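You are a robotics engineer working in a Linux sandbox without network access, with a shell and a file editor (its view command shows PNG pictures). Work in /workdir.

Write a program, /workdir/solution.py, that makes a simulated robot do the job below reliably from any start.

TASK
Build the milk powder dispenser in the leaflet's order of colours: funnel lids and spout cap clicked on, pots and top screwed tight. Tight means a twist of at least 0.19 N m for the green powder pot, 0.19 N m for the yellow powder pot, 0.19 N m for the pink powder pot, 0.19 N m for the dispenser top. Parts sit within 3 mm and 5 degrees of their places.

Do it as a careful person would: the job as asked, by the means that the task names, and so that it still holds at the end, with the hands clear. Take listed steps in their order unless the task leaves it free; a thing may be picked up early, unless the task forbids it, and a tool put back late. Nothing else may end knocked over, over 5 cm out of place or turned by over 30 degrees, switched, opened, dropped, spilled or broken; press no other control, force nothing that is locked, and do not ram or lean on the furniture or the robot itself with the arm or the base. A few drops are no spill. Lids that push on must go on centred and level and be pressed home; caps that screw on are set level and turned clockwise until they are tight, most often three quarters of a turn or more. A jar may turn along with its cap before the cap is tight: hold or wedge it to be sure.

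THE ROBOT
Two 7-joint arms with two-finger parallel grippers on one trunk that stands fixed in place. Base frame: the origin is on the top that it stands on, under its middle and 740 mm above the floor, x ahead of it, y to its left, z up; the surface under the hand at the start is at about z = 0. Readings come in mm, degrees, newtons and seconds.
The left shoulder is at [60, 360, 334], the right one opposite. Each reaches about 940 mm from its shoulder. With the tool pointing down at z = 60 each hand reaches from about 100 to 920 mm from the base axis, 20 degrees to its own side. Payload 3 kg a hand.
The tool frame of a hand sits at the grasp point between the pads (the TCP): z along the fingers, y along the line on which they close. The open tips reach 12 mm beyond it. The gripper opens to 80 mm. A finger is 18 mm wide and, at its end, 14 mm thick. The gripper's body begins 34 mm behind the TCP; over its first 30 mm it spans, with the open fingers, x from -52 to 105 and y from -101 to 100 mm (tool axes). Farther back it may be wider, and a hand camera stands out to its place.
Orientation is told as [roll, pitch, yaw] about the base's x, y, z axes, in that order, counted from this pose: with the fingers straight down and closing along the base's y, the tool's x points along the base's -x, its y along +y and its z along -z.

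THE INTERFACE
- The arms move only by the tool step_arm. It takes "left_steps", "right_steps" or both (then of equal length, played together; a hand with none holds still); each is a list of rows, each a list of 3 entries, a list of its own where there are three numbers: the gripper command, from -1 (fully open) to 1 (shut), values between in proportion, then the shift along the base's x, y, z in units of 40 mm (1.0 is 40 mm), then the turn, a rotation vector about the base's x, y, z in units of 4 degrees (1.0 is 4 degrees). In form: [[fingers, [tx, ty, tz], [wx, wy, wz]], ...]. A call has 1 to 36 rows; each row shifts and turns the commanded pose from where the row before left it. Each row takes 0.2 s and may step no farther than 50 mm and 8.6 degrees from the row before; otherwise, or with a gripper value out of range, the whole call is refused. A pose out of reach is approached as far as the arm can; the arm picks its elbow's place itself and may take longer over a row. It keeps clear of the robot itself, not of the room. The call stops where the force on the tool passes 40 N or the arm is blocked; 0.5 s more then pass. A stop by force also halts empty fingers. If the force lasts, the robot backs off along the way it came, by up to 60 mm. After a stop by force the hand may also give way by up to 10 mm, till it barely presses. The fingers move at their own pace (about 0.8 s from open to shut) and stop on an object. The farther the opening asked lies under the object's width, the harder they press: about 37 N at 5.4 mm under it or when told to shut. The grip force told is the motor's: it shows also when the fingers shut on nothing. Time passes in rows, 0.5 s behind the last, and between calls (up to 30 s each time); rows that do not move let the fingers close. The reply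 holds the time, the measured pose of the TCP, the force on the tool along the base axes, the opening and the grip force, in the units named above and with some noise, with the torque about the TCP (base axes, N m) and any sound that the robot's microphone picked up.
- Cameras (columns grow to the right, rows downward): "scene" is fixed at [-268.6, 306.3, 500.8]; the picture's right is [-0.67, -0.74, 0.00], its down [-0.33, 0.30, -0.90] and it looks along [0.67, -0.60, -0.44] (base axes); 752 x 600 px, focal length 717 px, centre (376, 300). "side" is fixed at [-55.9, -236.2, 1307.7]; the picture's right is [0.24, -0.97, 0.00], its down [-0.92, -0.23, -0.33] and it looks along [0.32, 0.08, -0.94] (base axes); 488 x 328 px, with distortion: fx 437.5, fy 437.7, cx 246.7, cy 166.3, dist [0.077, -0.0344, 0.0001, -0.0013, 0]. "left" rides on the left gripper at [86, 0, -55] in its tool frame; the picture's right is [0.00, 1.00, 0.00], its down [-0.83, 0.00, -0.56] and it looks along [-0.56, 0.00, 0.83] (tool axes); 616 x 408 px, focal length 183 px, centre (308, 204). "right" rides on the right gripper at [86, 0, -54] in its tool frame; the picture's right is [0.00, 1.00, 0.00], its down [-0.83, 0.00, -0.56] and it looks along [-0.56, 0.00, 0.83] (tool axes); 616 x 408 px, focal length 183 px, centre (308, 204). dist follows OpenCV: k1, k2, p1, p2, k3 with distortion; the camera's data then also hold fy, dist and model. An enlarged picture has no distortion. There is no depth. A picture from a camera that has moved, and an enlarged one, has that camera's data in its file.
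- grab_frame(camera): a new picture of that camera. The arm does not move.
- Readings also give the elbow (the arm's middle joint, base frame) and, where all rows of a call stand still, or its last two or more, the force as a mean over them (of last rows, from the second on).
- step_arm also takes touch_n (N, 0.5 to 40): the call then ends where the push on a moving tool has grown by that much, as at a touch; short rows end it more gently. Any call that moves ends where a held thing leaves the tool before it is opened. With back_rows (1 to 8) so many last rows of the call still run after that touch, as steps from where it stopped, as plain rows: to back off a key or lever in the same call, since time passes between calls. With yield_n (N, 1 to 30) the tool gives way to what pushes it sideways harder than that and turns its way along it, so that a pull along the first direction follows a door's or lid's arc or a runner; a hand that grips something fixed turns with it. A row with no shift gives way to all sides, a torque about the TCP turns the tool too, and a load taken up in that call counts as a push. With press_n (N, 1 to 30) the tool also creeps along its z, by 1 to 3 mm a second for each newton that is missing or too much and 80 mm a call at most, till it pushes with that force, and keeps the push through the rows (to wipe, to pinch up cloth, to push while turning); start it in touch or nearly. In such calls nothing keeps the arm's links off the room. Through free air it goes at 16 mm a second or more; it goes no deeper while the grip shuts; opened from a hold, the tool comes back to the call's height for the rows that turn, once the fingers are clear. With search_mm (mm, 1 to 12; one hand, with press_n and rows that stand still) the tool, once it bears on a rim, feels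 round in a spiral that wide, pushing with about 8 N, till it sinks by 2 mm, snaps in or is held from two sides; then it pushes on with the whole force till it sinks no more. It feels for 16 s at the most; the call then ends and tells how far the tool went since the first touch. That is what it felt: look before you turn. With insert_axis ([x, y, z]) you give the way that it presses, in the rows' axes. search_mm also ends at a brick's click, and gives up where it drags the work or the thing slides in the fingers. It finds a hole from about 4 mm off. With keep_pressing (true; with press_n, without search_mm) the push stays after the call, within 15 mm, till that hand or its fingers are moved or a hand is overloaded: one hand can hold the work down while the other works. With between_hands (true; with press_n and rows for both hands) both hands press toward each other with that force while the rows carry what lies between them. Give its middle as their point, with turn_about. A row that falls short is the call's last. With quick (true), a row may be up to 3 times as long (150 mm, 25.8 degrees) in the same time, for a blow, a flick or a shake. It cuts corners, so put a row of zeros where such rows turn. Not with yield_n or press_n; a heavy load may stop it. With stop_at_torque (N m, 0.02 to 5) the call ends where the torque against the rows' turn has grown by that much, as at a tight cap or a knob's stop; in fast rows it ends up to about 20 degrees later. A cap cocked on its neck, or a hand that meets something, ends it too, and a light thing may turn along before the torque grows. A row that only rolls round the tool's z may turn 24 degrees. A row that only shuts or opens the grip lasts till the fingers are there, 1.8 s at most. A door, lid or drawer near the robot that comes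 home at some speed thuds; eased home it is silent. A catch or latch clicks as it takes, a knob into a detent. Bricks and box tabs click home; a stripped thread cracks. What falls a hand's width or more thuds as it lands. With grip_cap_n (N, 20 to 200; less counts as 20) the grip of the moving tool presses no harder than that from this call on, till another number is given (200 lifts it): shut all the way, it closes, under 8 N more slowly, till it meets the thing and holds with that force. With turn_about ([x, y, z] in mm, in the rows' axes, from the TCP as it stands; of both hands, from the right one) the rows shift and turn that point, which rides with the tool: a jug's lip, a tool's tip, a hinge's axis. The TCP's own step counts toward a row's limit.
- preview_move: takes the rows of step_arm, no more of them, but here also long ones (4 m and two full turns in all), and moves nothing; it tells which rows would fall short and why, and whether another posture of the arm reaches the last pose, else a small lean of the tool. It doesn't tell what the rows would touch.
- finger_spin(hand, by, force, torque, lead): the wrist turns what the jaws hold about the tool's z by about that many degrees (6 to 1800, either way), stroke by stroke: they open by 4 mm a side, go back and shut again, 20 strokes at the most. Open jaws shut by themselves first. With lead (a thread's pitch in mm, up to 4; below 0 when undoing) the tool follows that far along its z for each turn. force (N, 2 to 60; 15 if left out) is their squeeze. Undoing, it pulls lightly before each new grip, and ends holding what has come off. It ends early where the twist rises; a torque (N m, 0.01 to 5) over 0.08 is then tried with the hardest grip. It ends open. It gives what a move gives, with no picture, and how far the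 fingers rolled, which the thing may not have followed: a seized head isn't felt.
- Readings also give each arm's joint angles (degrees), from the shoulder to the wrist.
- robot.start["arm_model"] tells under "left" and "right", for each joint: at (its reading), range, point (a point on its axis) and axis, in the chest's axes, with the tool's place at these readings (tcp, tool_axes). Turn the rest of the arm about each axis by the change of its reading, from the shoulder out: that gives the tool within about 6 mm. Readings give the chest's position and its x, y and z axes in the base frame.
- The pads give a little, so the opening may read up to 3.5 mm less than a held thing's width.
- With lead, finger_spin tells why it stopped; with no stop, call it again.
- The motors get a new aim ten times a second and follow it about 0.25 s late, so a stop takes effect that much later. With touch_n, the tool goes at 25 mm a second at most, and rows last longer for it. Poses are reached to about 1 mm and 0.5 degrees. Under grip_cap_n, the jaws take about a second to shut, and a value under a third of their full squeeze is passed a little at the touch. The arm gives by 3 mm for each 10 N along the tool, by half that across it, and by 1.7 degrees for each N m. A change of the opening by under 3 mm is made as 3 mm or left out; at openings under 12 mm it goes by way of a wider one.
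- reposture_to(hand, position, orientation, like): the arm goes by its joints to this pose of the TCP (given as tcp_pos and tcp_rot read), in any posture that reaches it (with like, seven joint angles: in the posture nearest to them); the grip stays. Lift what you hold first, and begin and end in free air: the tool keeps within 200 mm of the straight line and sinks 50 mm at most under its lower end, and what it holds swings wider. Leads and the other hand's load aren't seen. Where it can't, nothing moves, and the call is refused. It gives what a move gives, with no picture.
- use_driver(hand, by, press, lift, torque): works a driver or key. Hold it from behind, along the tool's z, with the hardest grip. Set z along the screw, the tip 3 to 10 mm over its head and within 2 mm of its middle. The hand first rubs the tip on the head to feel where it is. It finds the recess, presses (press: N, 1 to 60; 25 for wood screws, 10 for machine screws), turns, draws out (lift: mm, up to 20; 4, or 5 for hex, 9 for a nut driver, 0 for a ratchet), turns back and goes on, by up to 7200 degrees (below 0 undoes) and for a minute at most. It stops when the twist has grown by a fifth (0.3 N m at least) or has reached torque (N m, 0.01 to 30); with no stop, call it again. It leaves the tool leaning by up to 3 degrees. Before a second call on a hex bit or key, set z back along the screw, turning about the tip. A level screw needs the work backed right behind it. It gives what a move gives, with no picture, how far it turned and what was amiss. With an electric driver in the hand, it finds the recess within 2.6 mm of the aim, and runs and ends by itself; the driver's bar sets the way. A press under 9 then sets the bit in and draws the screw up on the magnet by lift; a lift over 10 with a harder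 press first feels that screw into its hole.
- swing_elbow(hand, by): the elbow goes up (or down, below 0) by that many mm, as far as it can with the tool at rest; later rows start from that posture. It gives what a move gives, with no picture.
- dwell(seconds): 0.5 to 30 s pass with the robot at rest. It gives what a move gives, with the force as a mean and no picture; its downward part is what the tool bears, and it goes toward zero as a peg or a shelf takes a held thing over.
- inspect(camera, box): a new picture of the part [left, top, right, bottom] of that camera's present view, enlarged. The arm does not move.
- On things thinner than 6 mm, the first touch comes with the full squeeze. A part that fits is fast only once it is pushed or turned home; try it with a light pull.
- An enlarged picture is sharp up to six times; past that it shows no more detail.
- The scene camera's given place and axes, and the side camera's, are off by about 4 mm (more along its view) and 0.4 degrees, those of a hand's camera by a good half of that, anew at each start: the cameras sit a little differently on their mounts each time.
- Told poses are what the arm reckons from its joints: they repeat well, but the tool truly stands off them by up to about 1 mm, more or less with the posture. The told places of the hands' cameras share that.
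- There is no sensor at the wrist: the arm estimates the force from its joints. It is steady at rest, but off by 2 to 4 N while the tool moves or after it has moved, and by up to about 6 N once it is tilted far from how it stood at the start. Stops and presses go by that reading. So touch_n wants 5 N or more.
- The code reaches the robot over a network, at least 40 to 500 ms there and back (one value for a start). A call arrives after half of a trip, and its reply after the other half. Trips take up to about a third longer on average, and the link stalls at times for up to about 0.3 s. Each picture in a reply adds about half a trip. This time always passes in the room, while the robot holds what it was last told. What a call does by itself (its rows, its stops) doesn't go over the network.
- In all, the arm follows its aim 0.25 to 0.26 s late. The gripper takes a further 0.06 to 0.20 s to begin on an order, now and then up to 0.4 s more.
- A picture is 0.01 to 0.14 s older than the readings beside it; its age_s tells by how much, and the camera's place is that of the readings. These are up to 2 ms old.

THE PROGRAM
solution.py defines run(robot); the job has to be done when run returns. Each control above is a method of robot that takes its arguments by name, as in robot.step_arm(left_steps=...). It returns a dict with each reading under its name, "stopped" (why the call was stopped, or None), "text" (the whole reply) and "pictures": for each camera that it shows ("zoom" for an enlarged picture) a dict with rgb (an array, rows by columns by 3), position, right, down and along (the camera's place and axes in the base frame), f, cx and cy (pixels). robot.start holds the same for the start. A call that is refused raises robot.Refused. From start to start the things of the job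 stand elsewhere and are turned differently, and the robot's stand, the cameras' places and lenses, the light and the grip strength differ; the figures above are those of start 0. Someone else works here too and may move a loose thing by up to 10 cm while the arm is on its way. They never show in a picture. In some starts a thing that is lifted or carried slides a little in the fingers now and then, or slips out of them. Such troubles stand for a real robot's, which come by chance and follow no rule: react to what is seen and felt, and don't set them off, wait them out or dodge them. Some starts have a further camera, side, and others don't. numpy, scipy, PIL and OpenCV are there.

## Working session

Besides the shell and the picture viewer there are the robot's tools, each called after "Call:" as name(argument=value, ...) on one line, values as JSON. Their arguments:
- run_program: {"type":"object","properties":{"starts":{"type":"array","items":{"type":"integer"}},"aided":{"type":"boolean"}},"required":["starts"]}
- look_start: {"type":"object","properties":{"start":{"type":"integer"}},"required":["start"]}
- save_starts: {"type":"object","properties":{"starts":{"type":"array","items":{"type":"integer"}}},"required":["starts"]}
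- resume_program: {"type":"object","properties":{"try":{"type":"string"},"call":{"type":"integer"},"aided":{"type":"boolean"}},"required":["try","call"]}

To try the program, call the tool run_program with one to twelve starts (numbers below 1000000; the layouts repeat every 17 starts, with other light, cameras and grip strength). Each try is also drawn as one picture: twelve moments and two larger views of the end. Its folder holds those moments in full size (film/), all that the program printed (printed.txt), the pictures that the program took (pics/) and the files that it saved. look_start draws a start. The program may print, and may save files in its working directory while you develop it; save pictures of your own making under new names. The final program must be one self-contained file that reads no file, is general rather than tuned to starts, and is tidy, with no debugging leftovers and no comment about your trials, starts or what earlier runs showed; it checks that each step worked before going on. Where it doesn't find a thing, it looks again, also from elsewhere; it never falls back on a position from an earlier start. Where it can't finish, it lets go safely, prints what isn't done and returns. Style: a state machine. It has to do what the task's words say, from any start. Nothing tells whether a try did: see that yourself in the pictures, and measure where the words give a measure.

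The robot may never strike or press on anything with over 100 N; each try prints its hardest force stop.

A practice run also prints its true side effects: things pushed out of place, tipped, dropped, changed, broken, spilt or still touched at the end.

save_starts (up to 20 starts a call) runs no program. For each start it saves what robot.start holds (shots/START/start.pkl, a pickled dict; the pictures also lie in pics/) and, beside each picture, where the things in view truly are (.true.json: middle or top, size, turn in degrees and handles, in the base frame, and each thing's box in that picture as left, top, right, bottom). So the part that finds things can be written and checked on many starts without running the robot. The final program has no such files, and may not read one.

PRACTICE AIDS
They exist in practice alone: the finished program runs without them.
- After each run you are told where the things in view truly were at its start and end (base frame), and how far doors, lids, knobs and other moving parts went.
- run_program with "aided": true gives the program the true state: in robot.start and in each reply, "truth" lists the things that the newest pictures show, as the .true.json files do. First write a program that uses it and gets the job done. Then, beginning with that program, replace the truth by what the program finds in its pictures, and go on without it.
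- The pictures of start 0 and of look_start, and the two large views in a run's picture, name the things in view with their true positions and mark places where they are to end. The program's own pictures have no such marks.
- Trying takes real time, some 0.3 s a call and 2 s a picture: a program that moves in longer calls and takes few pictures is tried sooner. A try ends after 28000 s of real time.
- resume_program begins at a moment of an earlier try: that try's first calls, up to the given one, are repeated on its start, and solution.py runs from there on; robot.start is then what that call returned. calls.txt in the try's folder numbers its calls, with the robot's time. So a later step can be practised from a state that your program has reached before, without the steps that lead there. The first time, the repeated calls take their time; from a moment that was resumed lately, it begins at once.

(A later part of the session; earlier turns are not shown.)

```bash
cd /workdir && sed -n '318,556p' solution.py; sed -n '1651,1675p' solution.py; cat tmp/sub.py; cat tmp/build.sh
```

```text
@dataclass(eq=False)
class Part:
    """Foot and top are its levels when upright. Fast tells that it is clicked on or screwed tight.

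    One that has fallen may lie in any way until it is seen to stand: its axis points up, and it rests at its rise.
    Members of the stack that have fallen together count as one part."""
    kind: Kind
    colour: str
    xy: np.ndarray = None
    foot: float = 0.0
    fast: bool = False
    fallen: bool = False
    up: np.ndarray = field(default_factory=UP.copy)
    rise: float = 0.0
    last_xy: np.ndarray = None
    glimpses: tuple = ()
    members: tuple = ()

    @property
    def name(self):
        if len(self.members) > 1:
            return "pile up to the " + self.members[-1].name
        return self.kind.name if self.colour == "white" else f"{self.colour} {self.kind.name}"

    @property
    def top(self):
        return self.foot + self.kind.height

    @property
    def middle(self):
        return at(self.xy, self.foot + self.rise + self.kind.depth(self.up))

    @property
    def tipped(self):
        """Whether it does not stand upright on the table or on the stack."""
        return self.up[2] < 0.98 or self.rise > 0

    @property
    def inverted(self):
        return self.up[2] < -0.5

    @property
    def all_members(self):
        return self.members or (self,)

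    def breaks(self):
        """The lower and upper pieces that a fallen pile may have come apart in, as its lids are only clicked on."""
        members = self.members
        return [[joined(members[:i]), joined(members[i:])] for i in range(1, len(members)) if members[i].kind is LID]

    def agrees(self, other):
        """Whether two sightings show the same thing in the same pose."""
        return self.members == other.members and norm(self.middle - other.middle) < 16 and self.up @ other.up > 0.9

    def by_ends(self, axes):
        """Whether fingers in these axes close along its axis."""
        return abs(self.up @ axes[:, 1]) > 0.7

    def gripped_like(self, axes):
        """A tipped lid is taken by its rim, not by its spout, and a tipped pile by its body."""
        if self.by_ends(axes):
            return replace(self.kind, grip_width=self.kind.height, opening=self.kind.height + 22)
        if self.tipped and len(self.members) > 1:
            return POT
        return replace(LID, grip_width=54.0, opening=80.0) if self.tipped and self.kind is LID else self.kind

    def grip_point(self, axes):
        """Where a tool in these axes takes it."""
        if not self.tipped:
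            return at(self.xy, self.foot + self.kind.grip_level(lean_of(axes)))
        if self.by_ends(axes):
            return self.middle - 0.95 * self.kind.radius * axes[:, 2]
        level = min(self.kind.band, POT.band) if self.inverted else self.kind.band
        band = self.middle + (level - self.kind.height / 2) * self.up
        return at(band, self.rise + 16.5) if self.kind is CAP else band + 8 * unit(UP - axes[2, 1] * axes[:, 1])

    def posts(self):
        """Upright cylinders that enclose the part, where it is or was last: x, y, radius, top."""
        if self.xy is None:
            return [] if self.last_xy is None else [[*self.last_xy, self.kind.radius, self.top]]
        if self.tipped:
            count = int(np.ceil(self.kind.height / POT.height))
            length = self.kind.height / count
            radius = np.hypot(self.kind.radius, length / 2 * norm(self.up[:2]))
            top = self.middle[2] + self.kind.depth(-self.up)
            return [[*(self.xy + (i - (count - 1) / 2) * length * self.up[:2]), radius, top] for i in range(count)]
        if self.kind is LID:
            return [[*self.xy, 29.0, self.foot + 9], [*self.xy, 25.0, self.foot + 16], [*self.xy, 11.0, self.top]]
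        return [[*self.xy, self.kind.radius, self.top]]


def joined(members):
    """One fallen part for members of the stack: it goes on like the lowest and is gripped like the highest."""
    low, high = members[0], members[-1]
    if low is high:
        return Part(low.kind, low.colour, fallen=True, last_xy=low.last_xy, members=(low,))
    profile = []
    for i, part in enumerate(members):
        covered = min((above.foot for above in members[i + 1:]), default=np.inf)
        profile += [(radius, part.foot + level - low.foot, sharp)
                    for radius, level, sharp in part.kind.profile[2 * (i > 0):] if part.foot + level < covered]
    height = high.top - low.foot
    kind = replace(high.kind, radius=POT.radius, height=height, grip_height=high.foot + high.kind.grip_height - low.foot,
                   lands=low.kind.lands, seats=low.kind.seats, band=max(height - 30, LID.band), screws=False,
                   profile=tuple(profile))
    colour = [part.colour for part in members if part.colour != "white"][-1]
    return Part(kind, colour, fallen=True, last_xy=low.last_xy, members=tuple(members))


@dataclass
class Grip:
    """How a part sits in the hand: its foot and its upward axis in the tool frame, and what it is gripped like."""
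    part: Part
    foot: np.ndarray
    up: np.ndarray
    like: Kind = None
    doubts: int = 0

    @property
    def lean(self):
        """The lean of the hand at which the part is upright."""
        return np.degrees(np.arctan2(-self.up[0], -self.up[2])) if abs(self.up[1]) < 0.7 else 0.0

    def balls(self):
        """The part and all that hangs under it."""
        part = self.part
        size = min(12.0, part.top / 2 + 1)
        side = np.eye(3)[int(abs(self.up[1]) < 0.7)]
        across = np.array([np.cross(side, self.up), side])
        ring = rot_z(np.arange(0, 360, 45))[:, :2, 0] @ across * ((POT if part.foot else part.kind).radius - size + 1)
        levels = np.linspace(size - 1, part.top - size + 1, int(part.top / 30) + 1) - part.foot
        return np.array([[*(self.foot + level * self.up + point), size] for level in levels for point in ring])

    def tool_pose(self, foot, axes):
        """The pose nearest to the given axes that sets the part upright with its foot there."""
        up = axes @ self.up
        swing = np.cross(up, UP)
        axes = rot_vec(unit(swing) * np.degrees(np.arctan2(norm(swing), up @ UP))) @ axes
        return foot - axes @ self.foot, axes


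class Table:
    """What is known of the things on the table."""

    def __init__(self):
        self.parts = [Part(kind, colour) for colour in HUES for kind in (POT, LID)]
        self.parts += [Part(CAP, "white"), Part(TOP, "white")]
        self.stack = []
        self.vacated = []
        self.grip = None
        self.leaflet = None

    @property
    def held(self):
        return self.grip and self.grip.part

    def part(self, kind, colour):
        return next(p for p in self.parts if p.kind is kind and p.colour == colour)

    def loose(self):
        return [p for p in self.parts if p not in self.stack and p is not self.held]

    def lost(self):
        return [p for p in self.parts if p.xy is None and p is not self.held]

    def pile(self, part):
        """What stands on one axis with this part."""
        return self.stack if part in self.stack else [part]

    def place(self, part, point):
        """Notes where a part stands, and with it all of its pile; None if that is not known."""
        for member in self.pile(part):
            if point is None:
                member.xy, member.up, member.rise = None, UP, 0.0
            else:
                member.xy = member.last_xy = np.array(point[:2], float)
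                member.glimpses = ()

    def whole(self, member):
        """The part that this one counts as."""
        return next(p for p in self.parts if member in p.all_members)

    def _exchange(self, old, new, stacked):
        self.parts = [p for p in self.parts if p not in old] + new
        if old[0] in self.stack:
            self.stack = new[:stacked]

    def _members(self):
        return [member for part in self.stack for member in part.all_members]

    def lose(self, part):
        """Notes that a part has fallen, and with it all of its pile."""
        self.place(part, None)
        if len(self.pile(part)) > 1:
            self._exchange(self.stack, [joined(self._members())], 1)
        elif part in self.parts:
            part.fallen = True

    def split(self, part, pieces):
        """Notes that a fallen pile has come apart."""
        pieces[1].members[0].fast = False
        self._exchange([part], pieces, 1)

    def resolve(self):
        """Counts the members of a standing stack one by one again."""
        base, members = self.stack[0], self._members()
        if members != self.stack and base.xy is not None and not base.tipped:
            self._exchange(self.stack, members, len(members))
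            self.place(members[0], base.xy)

    def covered(self, part):
        """Whether a fallen thing lies where a missing part was last seen."""
        posts = [post for p in self.parts if p.fallen and p.xy is not None for post in p.posts()]
        return part.last_xy is not None and not part.members and any(norm(part.last_xy - p[:2]) < p[2] for p in posts)

    def seat_of(self, part):
        """The part of the stack that this one goes on."""
        kind = POT if part.all_members[0].kind is LID else LID
        return next(p for p in reversed(self.stack) if p.kind is kind and p is not part)

    def mount(self, part):
        seat = self.seat_of(part)
        part.xy, part.foot = seat.xy, seat.foot + part.kind.seats
        self.stack.append(part)

    def posts(self, without=()):
        shown = [p for p in self.parts if p not in self.pile(self.held) and p not in without]
        return np.array([post for p in shown for post in p.posts()], float).reshape(-1, 4)


# ---------------------------------------------------------------------- room

LEAFLET_HALF_WIDTH = 210.0
LEAFLET_FOOT, LEAFLET_TOP = np.array([-90.0, 4.0]), np.array([60.0, 263.0])
LEAFLET_BACK = 98.0
WALL_BEARINGS = np.array([76.0, 90.0, 104.0, 166.0, 180.0, 194.0])


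    def measure(self, arm, part, depth=4.0):
        """Where the foot of the part's pile is seen, from near by; None if it is not there."""
        fit = self._fit(self.view(arm, part.middle, part.kind.size + 24), part, part.xy, 6.0 + depth, depth)
        return fit.foot if fit.quality > GOOD_FIT else None

    def locate(self, arm, part):
        """Notes the part's exact place. Its apparent size and the table's known level both tell its distance."""
        if part.fallen:
            view = self.view(arm, part.middle, part.kind.size + 34)
            fit = fit_near(view, part.kind, part.middle, part.up, 8.0)
            if len(part.members) < 2:
                trusted = 0.08 if part.rise or 0.3 < abs(part.up[2]) < 0.98 else -0.04
                plain = plain_fits(view, part.kind, part.middle, 14.0)
                fit = best_fit(part.kind, [replace(fit, quality=fit.quality + trusted), *plain])
            part.xy, part.up, part.rise = fit.foot[:2], fit.up, fit.foot[2]
            if part.tipped or fit.quality < FAIR_FIT:
                return fit.quality > FAIR_FIT
            part.fallen = False
        foot = self.measure(arm, part)
        if foot is None:
            return False
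        sight = at(foot, part.middle[2]) - arm.pos - arm.axes @ self.mount[arm]
        self.table.place(part, foot - 0.5 * sight * foot[2] / sight[2])
        return True

def sub(f,a,b,n=1):
    f='/workdir/src/'+f; s=open(f).read(); assert s.count(a)==n,(f,a,s.count(a)); open(f,'w').write(s.replace(a,b))
cd /workdir
if [ $# -eq 0 ]; then cat src/*.py | grep -v '  # dev$' > solution.py; else cat src/*.py $@ > solution.py; fi
python3 -m py_compile solution.py && rm -rf __pycache__
```

```bash
cd /workdir && stat -c '%y %n' solution.py src/*.py | cut -c1-19,36- ; for r in 036 037 038 039 040 041 042 043 044 045 046 047 048 049 050 051 052; do for d in runs/${r}_*; do [ -f $d/printed.txt ] && echo "$d $(stat -c %y $d/printed.txt | cut -c9-19) $(tail -1 $d/calls.txt | cut -d' ' -f1-3) nf=$(grep -c 'not found' $d/printed.txt) | $(tail -1 $d/printed.txt | cut -c1-50)"; done; done; grep -l "not found" runs/*/printed.txt | while read f; do echo "$f $(grep -c 'not found' $f) $(tail -1 $f | cut -c1-60)"; done; grep -n "^TRIES" solution.py
```

```text
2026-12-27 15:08:51 solution.py
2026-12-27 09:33:15 src/00_head.py
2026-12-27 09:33:15 src/10_arm.py
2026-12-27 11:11:06 src/15_parts.py
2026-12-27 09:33:15 src/20_room.py
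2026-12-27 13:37:23 src/30_rig.py
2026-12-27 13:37:23 src/40_plan.py
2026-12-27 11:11:06 src/45_view.py
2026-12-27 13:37:23 src/50_eyes.py
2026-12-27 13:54:43 src/60_job.py
runs/036_start109 27 10:19:50 279 462.3 s nf=0 | yellow funnel lid [300.0, -128.0, 12.0] 0 20.0
runs/037_start109 27 10:21:19 286 468.1 s nf=0 | yellow funnel lid [300.0, -128.0, 12.0] 0 20.0
runs/038_start109 27 10:22:47 290 477.4 s nf=0 | yellow funnel lid [300.0, -128.0, 12.0] 0 20.0
runs/039_start34 27 10:49:07 162 240.9 s nf=0 | Not done: green powder pot, green funnel lid, yell
runs/039_start35 27 10:53:35 231 389.1 s nf=0 | Not done: green powder pot, green funnel lid, yell
runs/039_start36 27 10:57:11 328 525.1 s nf=0 | Not done: yellow powder pot, yellow funnel lid, pi
runs/039_start37 27 10:50:36 217 309.0 s nf=0 | Not done: green powder pot, green funnel lid, yell
runs/039_start38 27 11:06:42 424 848.3 s nf=0 | Not done: green powder pot, green funnel lid, yell
runs/039_start39 27 10:53:37 275 451.3 s nf=1 | Not done: blue funnel lid, green powder pot, green
runs/039_start40 27 10:52:50 239 404.0 s nf=0 | Not done: green powder pot, green funnel lid, yell
runs/039_start41 27 10:57:54 311 597.6 s nf=0 | Not done: green powder pot, green funnel lid, yell
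runs/039_start42 27 10:50:48 238 338.8 s nf=0 | Not done: green funnel lid, yellow powder pot, yel
runs/039_start43 27 10:58:14 317 557.3 s nf=0 | RECOVERED
runs/039_start44 27 10:52:31 217 374.7 s nf=0 | Not done: blue funnel lid, green powder pot, green
runs/039_start45 27 11:00:06 367 660.7 s nf=0 | RECOVERED
runs/040_start34 27 11:30:30 350 581.7 s nf=0 | RECOVERED
runs/040_start35 27 11:37:10 412 688.3 s nf=0 | RECOVERED
runs/040_start36 27 11:37:37 403 704.0 s nf=0 | RECOVERED
runs/040_start37 27 11:34:54 393 655.9 s nf=0 | RECOVERED
runs/040_start38 27 11:40:33 447 778.6 s nf=0 | RECOVERED
runs/040_start39 27 11:46:00 512 937.2 s nf=0 | RECOVERED
runs/040_start40 27 11:38:01 402 724.0 s nf=0 | RECOVERED
runs/040_start41 27 11:38:53 427 775.7 s nf=0 | RECOVERED
runs/040_start42 27 11:38:51 449 723.4 s nf=0 | RECOVERED
runs/040_start44 27 11:36:47 407 746.1 s nf=0 | RECOVERED
runs/041_start115 27 12:38:55 965 1899.7 s nf=0 | Not done: pink powder pot, pink funnel lid, spout 
runs/041_start116 27 12:16:29 517 832.2 s nf=0 | The dispenser is built.
runs/041_start117 27 12:24:45 842 999.5 s nf=0 | The dispenser is built.
runs/041_start118 27 12:14:42 503 770.7 s nf=0 | The dispenser is built.
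runs/041_start119 27 12:14:10 483 733.6 s nf=0 | The dispenser is built.
runs/041_start120 27 12:17:58 500 900.2 s nf=0 | The dispenser is built.
runs/041_start121 27 12:18:09 493 933.0 s nf=0 | The dispenser is built.
runs/041_start122 27 12:14:23 486 792.1 s nf=0 | The dispenser is built.
runs/041_start123 27 12:15:28 478 834.4 s nf=0 | The dispenser is built.
runs/041_start124 27 12:12:27 435 740.2 s nf=0 | Not done: green powder pot, green funnel lid, yell
runs/041_start125 27 12:17:34 520 909.1 s nf=0 | The dispenser is built.
runs/041_start126 27 12:17:03 537 852.4 s nf=0 | The dispenser is built.
runs/042_start124 27 12:47:40 148 234.6 s nf=0 |     pos [ 359.7 -320.1   90.1] F [ 0.   0.6 -0.5] 
runs/043_start124 27 12:49:49 152 245.7 s nf=0 | eased pos [ 360.6 -320.5   89.2] rot [ -0.3  -0.3 
runs/044_start124 27 13:19:05 588 897.9 s nf=0 | The dispenser is built.
runs/045_start124 27 13:24:54 214 315.9 s nf=0 |   lifted [ 368. -320.   29.] t0 [ 368. -320.   61.
runs/046_start124 27 13:33:32 207 298.1 s nf=0 | press 30 False [ 357. -319.  114.] t1 [ 358. -321.
runs/048_start124 27 14:16:19 590 907.2 s nf=0 | Not done: blue funnel lid, green powder pot, green
runs/049_start124 27 14:24:08 387 602.3 s nf=0 | deeper False [ 381. -161.   26.] t1 [ 382. -160.  
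runs/050_start124 27 14:40:13 372 608.8 s nf=0 | eased [ 379. -159.   26.] t0 [ 379. -160.   58.] t
runs/051_start124 27 14:45:36 423 677.0 s nf=0 |    eased [ 383. -157.   26.] t0 y-165 [ 262. -157.
runs/052_start9 27 15:07:28 340 579.8 s nf=0 | Not done: yellow funnel lid, pink powder pot, pink
runs/021_start50/printed.txt 10 Not done: blue funnel lid, green powder pot, green funnel li
runs/021_start57/printed.txt 10 Not done: green powder pot, green funnel lid, yellow powder 
runs/031_start57/printed.txt 10 Not done: pink powder pot, pink funnel lid, spout cap, dispe
runs/035_start104/printed.txt 5 Not done: blue funnel lid, green powder pot, green funnel li
runs/035_start109/printed.txt 10 Not done: yellow funnel lid, pink powder pot, pink funnel li
runs/035_start110/printed.txt 10 Not done: green powder pot, green funnel lid, yellow powder 
runs/039_start39/printed.txt 1 Not done: blue funnel lid, green powder pot, green funnel li
runs/053_start134/printed.txt 13 Not done: dispenser top, pile up to the spout cap has fallen
1713:TRIES = 15
```

```bash
cd /workdir && sed -n '1163,1318p;1507,1548p' solution.py; cat tmp/dev.py | head -60
```

```text
class View:
    """A picture as log brightness and two colour axes, with its camera and the balls that may block its sight."""

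    def __init__(self, picture, eye, blockers):
        self.eye = eye
        self.axes = np.array([picture[key] for key in ("right", "down", "along")], float).T
        self.focal, self.centre = float(picture["f"]), np.array([picture["cx"], picture["cy"]]) - 0.5
        self.image = np.log(np.asarray(picture["rgb"], np.float32) + 10) @ OPPONENT
        self.blockers = blockers[norm(blockers[:, :3] - self.eye) > blockers[:, 3] + 8]

    def pixels(self, points):
        local = (points - self.eye) @ self.axes
        return self.centre + self.focal * local[..., :2] / np.maximum(local[..., 2:], 1e-3)

    def scale(self, point):
        """Pixels to a millimetre."""
        return self.focal / max((point - self.eye) @ self.axes[:, 2], 1.0)

    def frames(self, points):
        pixels = self.pixels(points)
        return np.all((pixels > 2) & (pixels < np.array(self.image.shape[1::-1]) - 3), -1)

    def sees(self, points, margin=0.0):
        """Whether points lie in the picture with no part of the robot before them."""
        length = norm(points - self.eye)[..., None]
        offset = self.blockers[:, :3] - self.eye
        along = (points - self.eye) @ offset.T / length
        nearest = np.clip(along, 0, length)
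        square = (offset * offset).sum(-1) - 2 * nearest * along + nearest ** 2
        return self.frames(points) & np.all(square > (self.blockers[:, 3] + margin) ** 2, -1)

    def open_pixels(self):
        """A picture that is one where nothing of the robot is in the way."""
        rows, columns = self.image.shape[:2]
        pixels = np.stack(np.meshgrid(np.arange(4, columns, 8), np.arange(4, rows, 8)), -1)
        rays = np.dstack([(pixels - self.centre) / self.focal, np.ones(pixels.shape[:2])]) @ self.axes.T
        return cv2.resize(self.sees(self.eye + 2000 * rays).astype(np.float32), (columns, rows))

    def sample(self, image, points):
        pixels = self.pixels(points).astype(np.float32).reshape(-1, 2)
        rows = np.resize(pixels, (len(pixels) // 512 + 1, 512, 2))
        values = cv2.remap(image, rows, None, cv2.INTER_LINEAR, borderMode=cv2.BORDER_REPLICATE)
        return values.reshape(-1, *image.shape[2:])[:len(pixels)].reshape(points.shape[:-1] + image.shape[2:])

    def slopes(self, blur):
        """Both derivatives of the picture; a step of one gives a peak of one."""
        soft = cv2.GaussianBlur(self.image, (0, 0), blur)
        return [cv2.Sobel(soft, cv2.CV_32F, *order, scale=0.31 * np.hypot(blur, 1)) for order in ((1, 0), (0, 1))]


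def outline(pieces, eye):
    """Points on the edges that round pieces on one axis show to an eye, and the edges' directions there.

    Pieces are pairs of a profile and the height of its foot; all is in their own frame."""
    points, tangents, on_rim = [], [], []
    heading = np.degrees(np.arctan2(eye[1], eye[0]))
    for profile, foot in pieces:
        radius, height, sharp = (np.array(profile) + [0, foot, 0]).T
        normals = unit(np.c_[np.diff(height), -np.diff(radius)])
        for k in range(1, len(profile) - 1):
            ring = RING[::1 if radius[k] > 15 else 2]
            place = radius[k] * ring + height[k] * UP
            before, after = (((n[0] * ring + n[1] * UP) * (eye - place)).sum(-1) > 0 for n in normals[k - 1:k + 1])
            shown = (before != after) | (before & after & bool(sharp[k]))
            points += list(place[shown])
            tangents += list(np.cross(UP, ring[shown]))
            on_rim += list((before != after)[shown])
            (nr, nz), length = normals[k], np.hypot(radius[k + 1] - radius[k], height[k + 1] - height[k])
            cosine = (nr * radius[k] + nz * (height[k] - eye[2])) / max(nr * norm(eye[:2]), 1e-6)
            for side in (-1, 1) if abs(cosine) < 1 and length > 3 else ():
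                out = rot_z(heading + side * np.degrees(np.arccos(cosine)))[:, 0]
                a, b = (radius[i] * out + height[i] * UP for i in (k, k + 1))
                line = np.linspace(a, b, int(length * norm(np.cross(unit(b - a), unit(eye - a))) / 2.5) + 3)[1:-1]
                points += list(line)
                tangents += [unit(b - a)] * len(line)
                on_rim += [True] * len(line)
    points = np.reshape(points, (-1, 3))
    sight = points[:, None] + unit(eye - points)[:, None] * np.arange(1.0, 130.0)[:, None]
    free = np.ones(len(points), bool)
    for profile, foot in pieces:
        radius, height, _ = np.array(profile).T
        inside = norm(sight[..., :2]) < np.interp(sight[..., 2] - foot, height, radius, 0, 0) - 0.15
        free &= ~inside.any(-1)
    return points[free], np.reshape(tangents, (-1, 3))[free], np.array(on_rim, bool)[free]


@dataclass
class Fit:
    foot: np.ndarray
    up: np.ndarray
    quality: float
    cover: float = 0.0
    share: float = 1.0


def fit_outline(view, pieces, foot, axes, reach, trust=0.0, pitch=1.3):
    """Moves round pieces until their outline lies on the picture's edges.

    They start with their foot there and upright in the given axes; reach tells how far they may shift along those
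    axes and tip about the second and the first, in mm and degrees; trust how much staying put is worth."""
    reach = np.array(reach, float)
    free = np.flatnonzero(reach)
    pivot = pieces[-1][1] + pieces[-1][0][-1][1] / 2
    scale = view.scale(foot + pivot * axes[:, 2])

    def pose(values):
        full = np.zeros(np.shape(values)[:-1] + (5,))
        full[..., free] = values
        turned = axes @ rot_y(full[..., 3]) @ rot_x(full[..., 4])
        return foot + full[..., :3] @ axes.T + pivot * (axes[:, 2] - turned[..., 2]), turned

    def scorer(values, blur):
        origin, turned = pose(values)
        points, tangents, on_rim = outline(pieces, (view.eye - origin) @ turned)
        seen = view.sees(origin + points @ turned.T)
        points, tangents, weights = points[seen], tangents[seen], np.where(on_rim[seen], 1.0, 0.5)
        run = unit(view.pixels(origin + (points + 0.1 * tangents) @ turned.T) - view.pixels(origin + points @ turned.T))
        slopes = view.slopes(max(blur * scale, 0.7))

        def score(values):
            origin, turned = pose(values)
            placed_points = origin[..., None, :] + points @ np.swapaxes(turned, -1, -2)
            du, dv = (view.sample(slope, placed_points) for slope in slopes)
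            across, along = norm(du * run[:, 1:] - dv * run[:, :1]), norm(du * run[:, :1] + dv * run[:, 1:])
            strength = np.maximum(across - along, 0)
            doubt = trust * np.log1p(((4 * values / reach[free]) ** 2).sum(-1))
            return strength / (strength + 0.12) @ weights / max(weights.sum(), 25.0) - doubt
        return score

    def refined(values):
        for blur in (0.6, 0.3):
            score = scorer(values, blur)
            simplex = values + np.vstack([0 * steps, np.diag(steps * blur)])
            result = minimize(lambda v: -score(v), values, method="Nelder-Mead",
                              options={"initial_simplex": simplex, "xatol": 0.03, "fatol": 1e-4})
            values = result.x
        origin, turned = pose(values)
        return Fit(origin, turned[:, 2], -result.fun)

    pitch = max(pitch, 0.8 / scale)
    tilt = min(3.0, 200 / pieces[-1][0][-1][1])
    steps = pitch * np.array([1, 1, 1.5, tilt, tilt])[free]
    ranges = [np.linspace(-r, r, 2 * int(np.ceil(r / s)) + 1) for r, s in zip(reach[free], steps)]
    grid = grid_of(*ranges)
    coarse = scorer(0 * steps, 0.6 * pitch)
    best = grid[np.argmax(np.concatenate([coarse(grid[i:i + 500]) for i in range(0, len(grid), 500)]))]
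    return max(map(refined, [best, 0 * steps] if trust else [best]), key=lambda fit: fit.quality)


# ------------------------------------------------------------------- finding

GOOD_FIT, FAIR_FIT, SURE_FIT = 0.33, 0.39, 0.48
REACH = 900.0
IN_HAND_ERROR = np.array([2.2, 2.0, 3.5, 10.0])
IN_HAND_NOISE = np.array([0.7, 9.0, 1.0, 2.0])

class Eyes:
    """Finds and measures things with the hands' cameras."""

    def __init__(self, rig, table):
        self.rig, self.table = rig, table
        self.lens, self.mount = {}, {}
        for arm in rig.arms:
            picture = rig.robot.start["pictures"][arm.name]
            self.mount[arm] = (np.array(picture["position"]) - arm.pos) @ arm.axes
            self.lens[arm] = View(picture, self.mount[arm], NO_LOAD)
            self.lens[arm].axes = arm.axes.T @ self.lens[arm].axes
        self.bias = np.zeros(4)

    def view(self, arm, point=None, size=50.0, loaded=True):
        """A new picture; with a point, enlarged so as to show that far around it."""
        if point is None:
            picture = self.rig.call("grab_frame", camera=arm.name)["pictures"][arm.name]
        else:
            lens, local = self.lens[arm], (point - arm.pos) @ arm.axes
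            whole = np.array(lens.image.shape[1::-1]) / 2
            stretch = norm(local - lens.eye) * lens.scale(local) / lens.focal
            half = whole * np.clip(size * lens.scale(local) * stretch / whole[1], 1 / 6, 1)
            middle = np.clip(lens.pixels(local), half, 2 * whole - half)
            box = np.r_[middle - half, middle + half].tolist()
            picture = self.rig.call("inspect", camera=arm.name, box=box)["pictures"]["zoom"]
        own = arm.all_balls()
        own = own if loaded else own[:len(own) - len(arm.load)]
        blockers = np.vstack([MAST, own, self.rig.other(arm).all_balls()])
        return View(picture, arm.pos + arm.axes @ self.mount[arm], blockers)

    def _fit(self, view, part, xy, reach, depth=0.0):
        pieces = [(p.kind.profile, p.foot) for p in self.table.pile(part)][-3:]
        fit = fit_outline(view, pieces, at(xy, 0), np.eye(3), (reach, reach, depth, 0))
        fit.quality *= min(1.0, 1.5 * likeness(view, part, fit.foot[None, :2])[0])
        return fit

    def _standing(self, view, part, fit):
        """Whether a part that seems upright on the table shows the dark mouth of a spout just if it has one."""
        mouth = fit.foot + (part.top - 1) * UP
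        inner, outer = (np.median(view.sample(view.image, mouth + radius * RING[::9])[:, 0]) for radius in (4, 17))
        return part.foot > 0 or fit.up[2] < 0.98 or (inner < outer - 0.4) == (part.all_members[-1].kind is LID)



import pickle, time, traceback, builtins
LOG = open('log.txt', 'w')
def print(*a):
    builtins.print(*a, file=LOG, flush=True)
    line = ' '.join(map(str, a))
    if not line.startswith((' ', '[', 'Traceback')) and line not in SAID: SAID.append(line); builtins.print(line[:90])
SAID = []
np.set_printoptions(precision=2, suppress=True, linewidth=220)
class DevEyes(Eyes):
    """Logs against the truth (where there is one) and saves the pictures."""
    def __init__(self, rig, table):
        super().__init__(rig, table)
        self.T = {}; self.n = 0; self.calls = 0
        self.take(rig.robot.start)
        call = rig.call
        def spy(control, **k):
            self.calls += 1
            r = call(control, **k); self.take(r); self.last = r
            extra = [l for l in r['text'].split('\n') if 'heard' in l or 'reach' in l or 'left the' in l or 'slid' in l or 'slip' in l]
            if extra and control != 'inspect': print('   call', self.calls, control, [e[:200] for e in extra])
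            return r
        rig.call = spy
    def take(self, r):
        for t in r.get('truth', []):
            o = self.T.get(t['name'])
            if o and not self.table.held and t['name'] not in [p.name for p in self.table.stack] and norm(np.subtract(t['centre'], o['centre'])) > 3: print('   TRUTH MOVED', t['name'], o['centre'], t['centre'], t['tilt'])
            self.T[t['name']] = t
    def view(self, arm, point=None, size=50.0, loaded=True):
        v = super().view(arm, point, size, loaded); self.arm = arm
        c = self.last['pictures']['zoom' if point is not None else arm.name]
        d = dict(c); d['rgb'] = cv2.imencode('.png', c['rgb'])[1]; self.n += 1; g = self.table.grip
        pickle.dump(dict(tag=traceback.extract_stack(limit=2)[0].name, arm=arm.name, cam=d, eye=v.eye, blockers=v.blockers, part=None, point=point, truth=dict(self.T), pos=arm.pos, axes=arm.axes, joints={a.name: a.joints for a in self.rig.arms},
                         stack=[p.name for p in self.table.stack], held=g and (g.part.name, g.foot, g.up), known={p.name: p.xy for p in self.table.parts}, leaflet=self.table.leaflet and (self.table.leaflet.middle, self.table.leaflet.yaw), call=self.calls), open(f'shot_{self.n:03d}.pkl', 'wb'))
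        return v
    def err(self, part, xy):
        t = self.T.get(part.all_members[0].name)
        return 'no truth' if t is None or xy is None else xy[:2] - t['centre'][:2]
    def scan(self, arm):
        before = {p: p.xy for p in self.table.parts}; n = self.n + 1
        super().scan(arm)
        print(f'  scan #{n} {arm.name}', *[f'{p.name[:3]}{p.kind.name[-3:]} {"LOST" if p.xy is None else np.round(self.err(p, p.xy)) if p.name in self.T else p.xy.round()}' for p in self.table.parts if p.xy is not before.get(p)])
    def note(self, what, *a):
        if what in ('candidate', 'lies'):
            part, point, fit = a; ts = [self.T.get(m.name) for m in part.all_members]; true = ''
            if all(ts):
                lo, hi = (np.array(t['centre']) for t in (ts[0], ts[-1])); true = f"true {lo.round()} tilt {ts[0]['tilt']}"
                if len(ts) > 1: true += f" {hi.round()} up {unit(hi - lo)}"
            print(f'    {what[:4]} #{self.n}', part.name, len(part.all_members), point.round(), '->', (fit.foot + part.kind.depth(fit.up) * UP).round(), 'rise %.0f' % fit.foot[2], 'up', fit.up, 'q %.2f c %.0f s %.2f' % (fit.quality, fit.cover, fit.share), true)
        elif what == 'measure': print(f'  measure #{self.n}', a[0].name, self.arm.name, 'err', self.err(a[0], a[1]), 'z %.1f q %.2f' % (a[1][2], a[2]), 'tilt', self.T.get(a[0].name, {}).get('tilt'))
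        elif what == 'in_hand':
            g = self.table.grip; t = self.T.get(a[0].name); arm = self.arm
            true = t and (np.array(t['centre']) - arm.pos - arm.axes @ (g.foot + g.up * a[0].kind.height / 2)) @ (arm.axes @ TOOL_DOWN if abs(g.lean) < 9 else arm.axes)
            print(f'  in_hand #{self.n}', a[0].name, a[1] - (0 if a[3] else self.bias), 'q %.2f' % a[2], 'fresh' if a[3] else '', 'true', true, t and t['tilt'], 'w', arm.width)
        elif what == 'twist': print('      twist %.2f' % a[0])
        elif what in ('pressed', 'twisted') and self.T:
            self.rig.call('grab_frame', camera='scene'); part = a[0]
            seat = self.table.seat_of(part); x, b, c = (self.T[p.all_members[0].name] for p in (part, seat, self.table.stack[0]))
            print(' ', what, part.name, *a[1:], 'true z', x['foot_top_z'][0] - b['foot_top_z'][0], 'rel', (x['yaw'] - b['yaw']) % 360, 'base', c['centre'], c['tilt'])
```

```bash
cd /workdir && cat runs/053_start134/pics/548_zoom.json; echo; cat runs/053_start134/pics/539_zoom.json; echo; cat runs/053_start134/pics/547_zoom.json; echo; cat runs/053_start134/pics/549_left.json; grep -n "GOOD_FIT\b.*=\|FAIR_FIT.*=" solution.py | head -3; sed -n '1009,1020p;869,872p' solution.py
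```

```text
{"position": [413.3, 218.1, 337.4], "right": [0.501, 0.8654, 0.0019], "down": [0.7139, -0.4145, 0.5644], "along": [0.4892, -0.2815, -0.8255], "f": 424.8, "cx": 312.6, "cy": 342.6, "age_s": 0.017}
{"position": [413.3, 217.4, 338.1], "right": [0.5014, 0.8652, 0.0035], "down": [0.7154, -0.4168, 0.5607], "along": [0.4866, -0.2787, -0.828], "f": 427.9, "cx": 312.2, "cy": 342.4, "age_s": 0.022}
{"position": [413.3, 218.0, 337.3], "right": [0.5011, 0.8654, 0.0019], "down": [0.7138, -0.4146, 0.5645], "along": [0.4893, -0.2816, -0.8254], "f": 379.2, "cx": 310.1, "cy": 68.2, "age_s": 0.03}
{"position": [413.2, 218.1, 337.5], "right": [0.5011, 0.8654, 0.002], "down": [0.714, -0.4147, 0.5642], "along": [0.4891, -0.2814, -0.8256], "f": 183.4, "cx": 308.0, "cy": 204.0, "age_s": 0.037}1314:GOOD_FIT, FAIR_FIT, SURE_FIT = 0.33, 0.39, 0.48
def peek_shift(axes):
    """From where a held part lands to where the hand's camera sees the stack past it."""
    return PEEK[0] * unit(axes[..., 0] * [1, 1, 0]) + PEEK[2] * UP

    def fittings(self, arm, part, xy, foot):
        """Ways to bring a part onto the stack and, if it screws, through one stroke."""
        def approach(joints, axes):
            above = arm.follow(joints, PEEK[2] * UP)
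            aside = arm.follow(above[:, -1], peek_shift(axes) * [1, 1, 0])
            turned = arm.follow(joints, turn=-STROKE * UP)[:, ::3] if part.kind.screws else joints[:, None]
            return np.concatenate([aside[:, ::-2], above[:, ::-2], turned], 1)

        scene = self.scene_alone(arm, [part, *self.table.stack], opening=part.kind.opening, load=NO_LOAD)
        pos = at(xy, foot + part.kind.grip_height)
        return self._ways(scene, [(pos, tool_axes(yaw)) for yaw in YAWS[::2]], approach, step=10.0, keep=120)
```

```bash
cd /workdir && sed -n '60,200p' tmp/dev.py | cut -c1-260; sed -n '556,572p' solution.py; sed -n '1615,1628p' solution.py; sed -n '149,167p' solution.py; ls tmp/*.py | tr '\n' ' '; grep -n "def measure" -A6 src/50_eyes.py
```

```text
            print(' ', what, part.name, *a[1:], 'true z', x['foot_top_z'][0] - b['foot_top_z'][0], 'rel', (x['yaw'] - b['yaw']) % 360, 'base', c['centre'], c['tilt'])
        else: print(' ', what, *[x.name if isinstance(x, Part) else round(x, 2) if isinstance(x, float) else x for x in a])
Eyes = DevEyes
def run(robot):
    job = Job(robot); go = job.go
    def spy(ways):
        arm = go(ways); print(f'[{job.eyes.calls}] {traceback.extract_stack(limit=2)[0].name} {job.part.name if job.done < 10 else "-"} {arm.name} score {job.way.score:.0f} lean {lean_of(job.way.axes):.0f} spot {job.spot}'); return arm
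    job.go = spy
    job.run()

@dataclass
class Leaflet:
    """The leaning card; its axes run to its right, toward the wall behind it, and up."""
    middle: np.ndarray
    yaw: float

    def local(self, points):
        return (points - at(self.middle, 0)) @ rot_z(self.yaw)

    def face(self, across, down):
        """Points of the printed face, by fractions of its width and height from the top left."""
        across, down = np.broadcast_arrays(np.asarray(across, float), np.asarray(down, float))
        side = LEAFLET_TOP + down[..., None] * (LEAFLET_FOOT - LEAFLET_TOP)
        local = np.concatenate([((2 * across - 1) * LEAFLET_HALF_WIDTH)[..., None], side], -1)
        return local @ rot_z(self.yaw).T + at(self.middle, 0)

    def read_leaflet(self):
        """Finds the leaflet and gives its order of colours, or None."""
        views = [self.view(arm) for arm in self.rig.arms]
        leaflet, mark = find_leaflet(views)
        if mark < 0.45:
            return None
        middle = leaflet.face(0.5, 0.45)
        for arm in sorted(self.rig.arms, key=lambda arm: norm(arm.pos - middle)):
            order = read_order(self.view(arm, middle, 220.0), leaflet)
            if order:
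                self.table.leaflet = leaflet
                return order
        return None

class Arm:
    """Kinematics, shape and last readings of one arm. The left one mirrors the right one."""

    def __init__(self, name, start):
        model = start["arm_model"][name]
        self.name = name
        self.mirror = np.array([1.0, -1.0 if name == "left" else 1.0, 1.0])
        self.shoulder = np.array(model["point"][0]) + np.array(start["chest position"])
        self.low, self.high = np.array(model["range"]).T
        self.opening = 80.0
        self.load = NO_LOAD
        self.read(start)

    def read(self, reply):
        get = lambda key: np.array(reply[f"{self.name}_{key}"], float)
        self.pos, self.joints = get("tcp_pos"), get("joint angles")
        self.axes = Rotation.from_euler("xyz", get("tcp_rot"), degrees=True).as_matrix() @ TOOL_DOWN
        self.force, self.moment, self.width = get("wrist_force"), get("moment"), float(get("grip_width"))

tmp/carry.py tmp/colstat.py tmp/core.py tmp/d1.py tmp/d2.py tmp/dev.py tmp/devlib.py tmp/diag.py tmp/diag2.py tmp/e1.py tmp/e10.py tmp/e11.py tmp/e12.py tmp/e13.py tmp/e14.py tmp/e15.py tmp/e16.py tmp/e17.py tmp/e18.py tmp/e19.py tmp/e2.py tmp/e20.py tmp/e21.py tmp/e22.py tmp/e23.py tmp/e24.py tmp/e3.py tmp/e4.py tmp/e5.py tmp/e6.py tmp/e7.py tmp/e8.py tmp/e9.py tmp/ed1.py tmp/ed10.py tmp/ed11.py tmp/ed12.py tmp/ed2.py tmp/ed3.py tmp/ed4.py tmp/ed5.py tmp/ed6.py tmp/ed7.py tmp/ed8.py tmp/ed9.py tmp/eyes_truth.py tmp/few.py tmp/hyp.py tmp/kin.py tmp/mapview.py tmp/mk_resume.py tmp/mock.py tmp/mock1.py tmp/model.py tmp/mont.py tmp/offl.py tmp/p1.py tmp/pm.py tmp/prof.py tmp/prof2.py tmp/prof_now.py tmp/profopt.py tmp/rzmap.py tmp/sheet.py tmp/shots.py tmp/sol_035.py tmp/sol_041.py tmp/sol_041_check.py tmp/sol_053.py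 tmp/state.py tmp/stats.py tmp/sub.py tmp/t1.py tmp/t2.py tmp/t3.py tmp/t4.py tmp/t5.py tmp/t_57.py tmp/t_63.py tmp/t_63b.py tmp/t_any.py tmp/t_cap2.py tmp/t_caps.py tmp/t_card.py tmp/t_fall.py tmp/t_fit.py tmp/t_foot.py tmp/t_geo.py tmp/t_hand.py tmp/t_hole.py tmp/t_k2.py tmp/t_kin.py tmp/t_leaf.py tmp/t_ov.py tmp/t_self.py tmp/t_sq.py tmp/t_trk.py tmp/t_wall.py tmp/t_wall2.py tmp/t_x.py tmp/tset.py tmp/vis.py 346:    def measure(self, arm, part, depth=4.0):
347-        """Where the foot of the part's pile is seen, from near by; None if it is not there."""
348-        fit = self._fit(self.view(arm, part.middle, part.kind.size + 24), part, part.xy, 6.0 + depth, depth)
349-        self.note("measure", part, fit.foot, fit.quality)  # dev
350-        return fit.foot if fit.quality > GOOD_FIT else None
351-
352-    def locate(self, arm, part):
```

```bash
cd /workdir && ls shots | tr '\n' ' '; ls shots/15 shots/15/pics 2>/dev/null; cat shots/15/pics/*scene*.true.json 2>/dev/null | head -c 1500
```

```text
0 1 10 11 12 126 13 14 15 16 2 3 4 5 6 7 8 9 shots/15:
pics
start.pkl

shots/15/pics:
000_left.json
000_left.png
000_left.true.json
000_right.json
000_right.png
000_right.true.json
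000_scene.json
000_scene.png
000_scene.true.json
000_side.json
000_side.png
000_side.true.json
{"time_s": 0.0, "things": [{"name": "blue powder pot", "centre": [217.0, -60.0, 26.0], "size": [58.0, 58.0, 52.0], "yaw": -115.0, "tilt": 0, "foot_top_z": [0.0, 52.0], "box": [306, 339, 357, 401]}, {"name": "blue funnel lid", "centre": [510.0, 345.0, 12.0], "size": [58.0, 58.0, 24.0], "yaw": -80.0, "tilt": 0, "foot_top_z": [0.0, 24.0], "box": [567, 273, 606, 297]}, {"name": "green powder pot", "centre": [257.0, -317.0, 26.0], "size": [58.0, 58.0, 52.0], "yaw": -165.0, "tilt": 0, "foot_top_z": [0.0, 52.0], "box": [262, 461, 332, 550]}, {"name": "green funnel lid", "centre": [350.0, -178.0, 12.0], "size": [58.0, 58.0, 24.0], "yaw": -73.0, "tilt": 0, "foot_top_z": [0.0, 24.0], "box": [401, 431, 459, 473]}, {"name": "yellow powder pot", "centre": [295.0, 339.0, 26.0], "size": [58.0, 58.0, 52.0], "yaw": 45.0, "tilt": 0, "foot_top_z": [0.0, 52.0], "box": [428, 243, 466, 286]}, {"name": "yellow funnel lid", "centre": [405.0, -87.0, 12.0], "size": [58.0, 58.0, 24.0], "yaw": 120.0, "tilt": 0, "foot_top_z": [0.0, 24.0], "box": [466, 395, 521, 432]}, {"name": "pink powder pot", "centre": [382.0, -330.0, 26.0], "size": [58.0, 58.0, 52.0], "yaw": 97.0, "tilt": 0, "foot_top_z": [0.0, 52.0], "box": [404, 488, 478, 583]}, {"name": "pink funnel lid", "centre": [144.0, -178.0, 12.0], "size": [58.0, 58.0, 24.0], "yaw": 45.0, "tilt": 0, "foot_top_z": [0.0, 24.0], "box": [206, 408, 263, 447]}, {"name": "spout cap", "centre": [346.0, 99.0, 6.0], "size": [27.0, 27.0, 12.0], "yaw": -85.0, "tilt": 0,
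```

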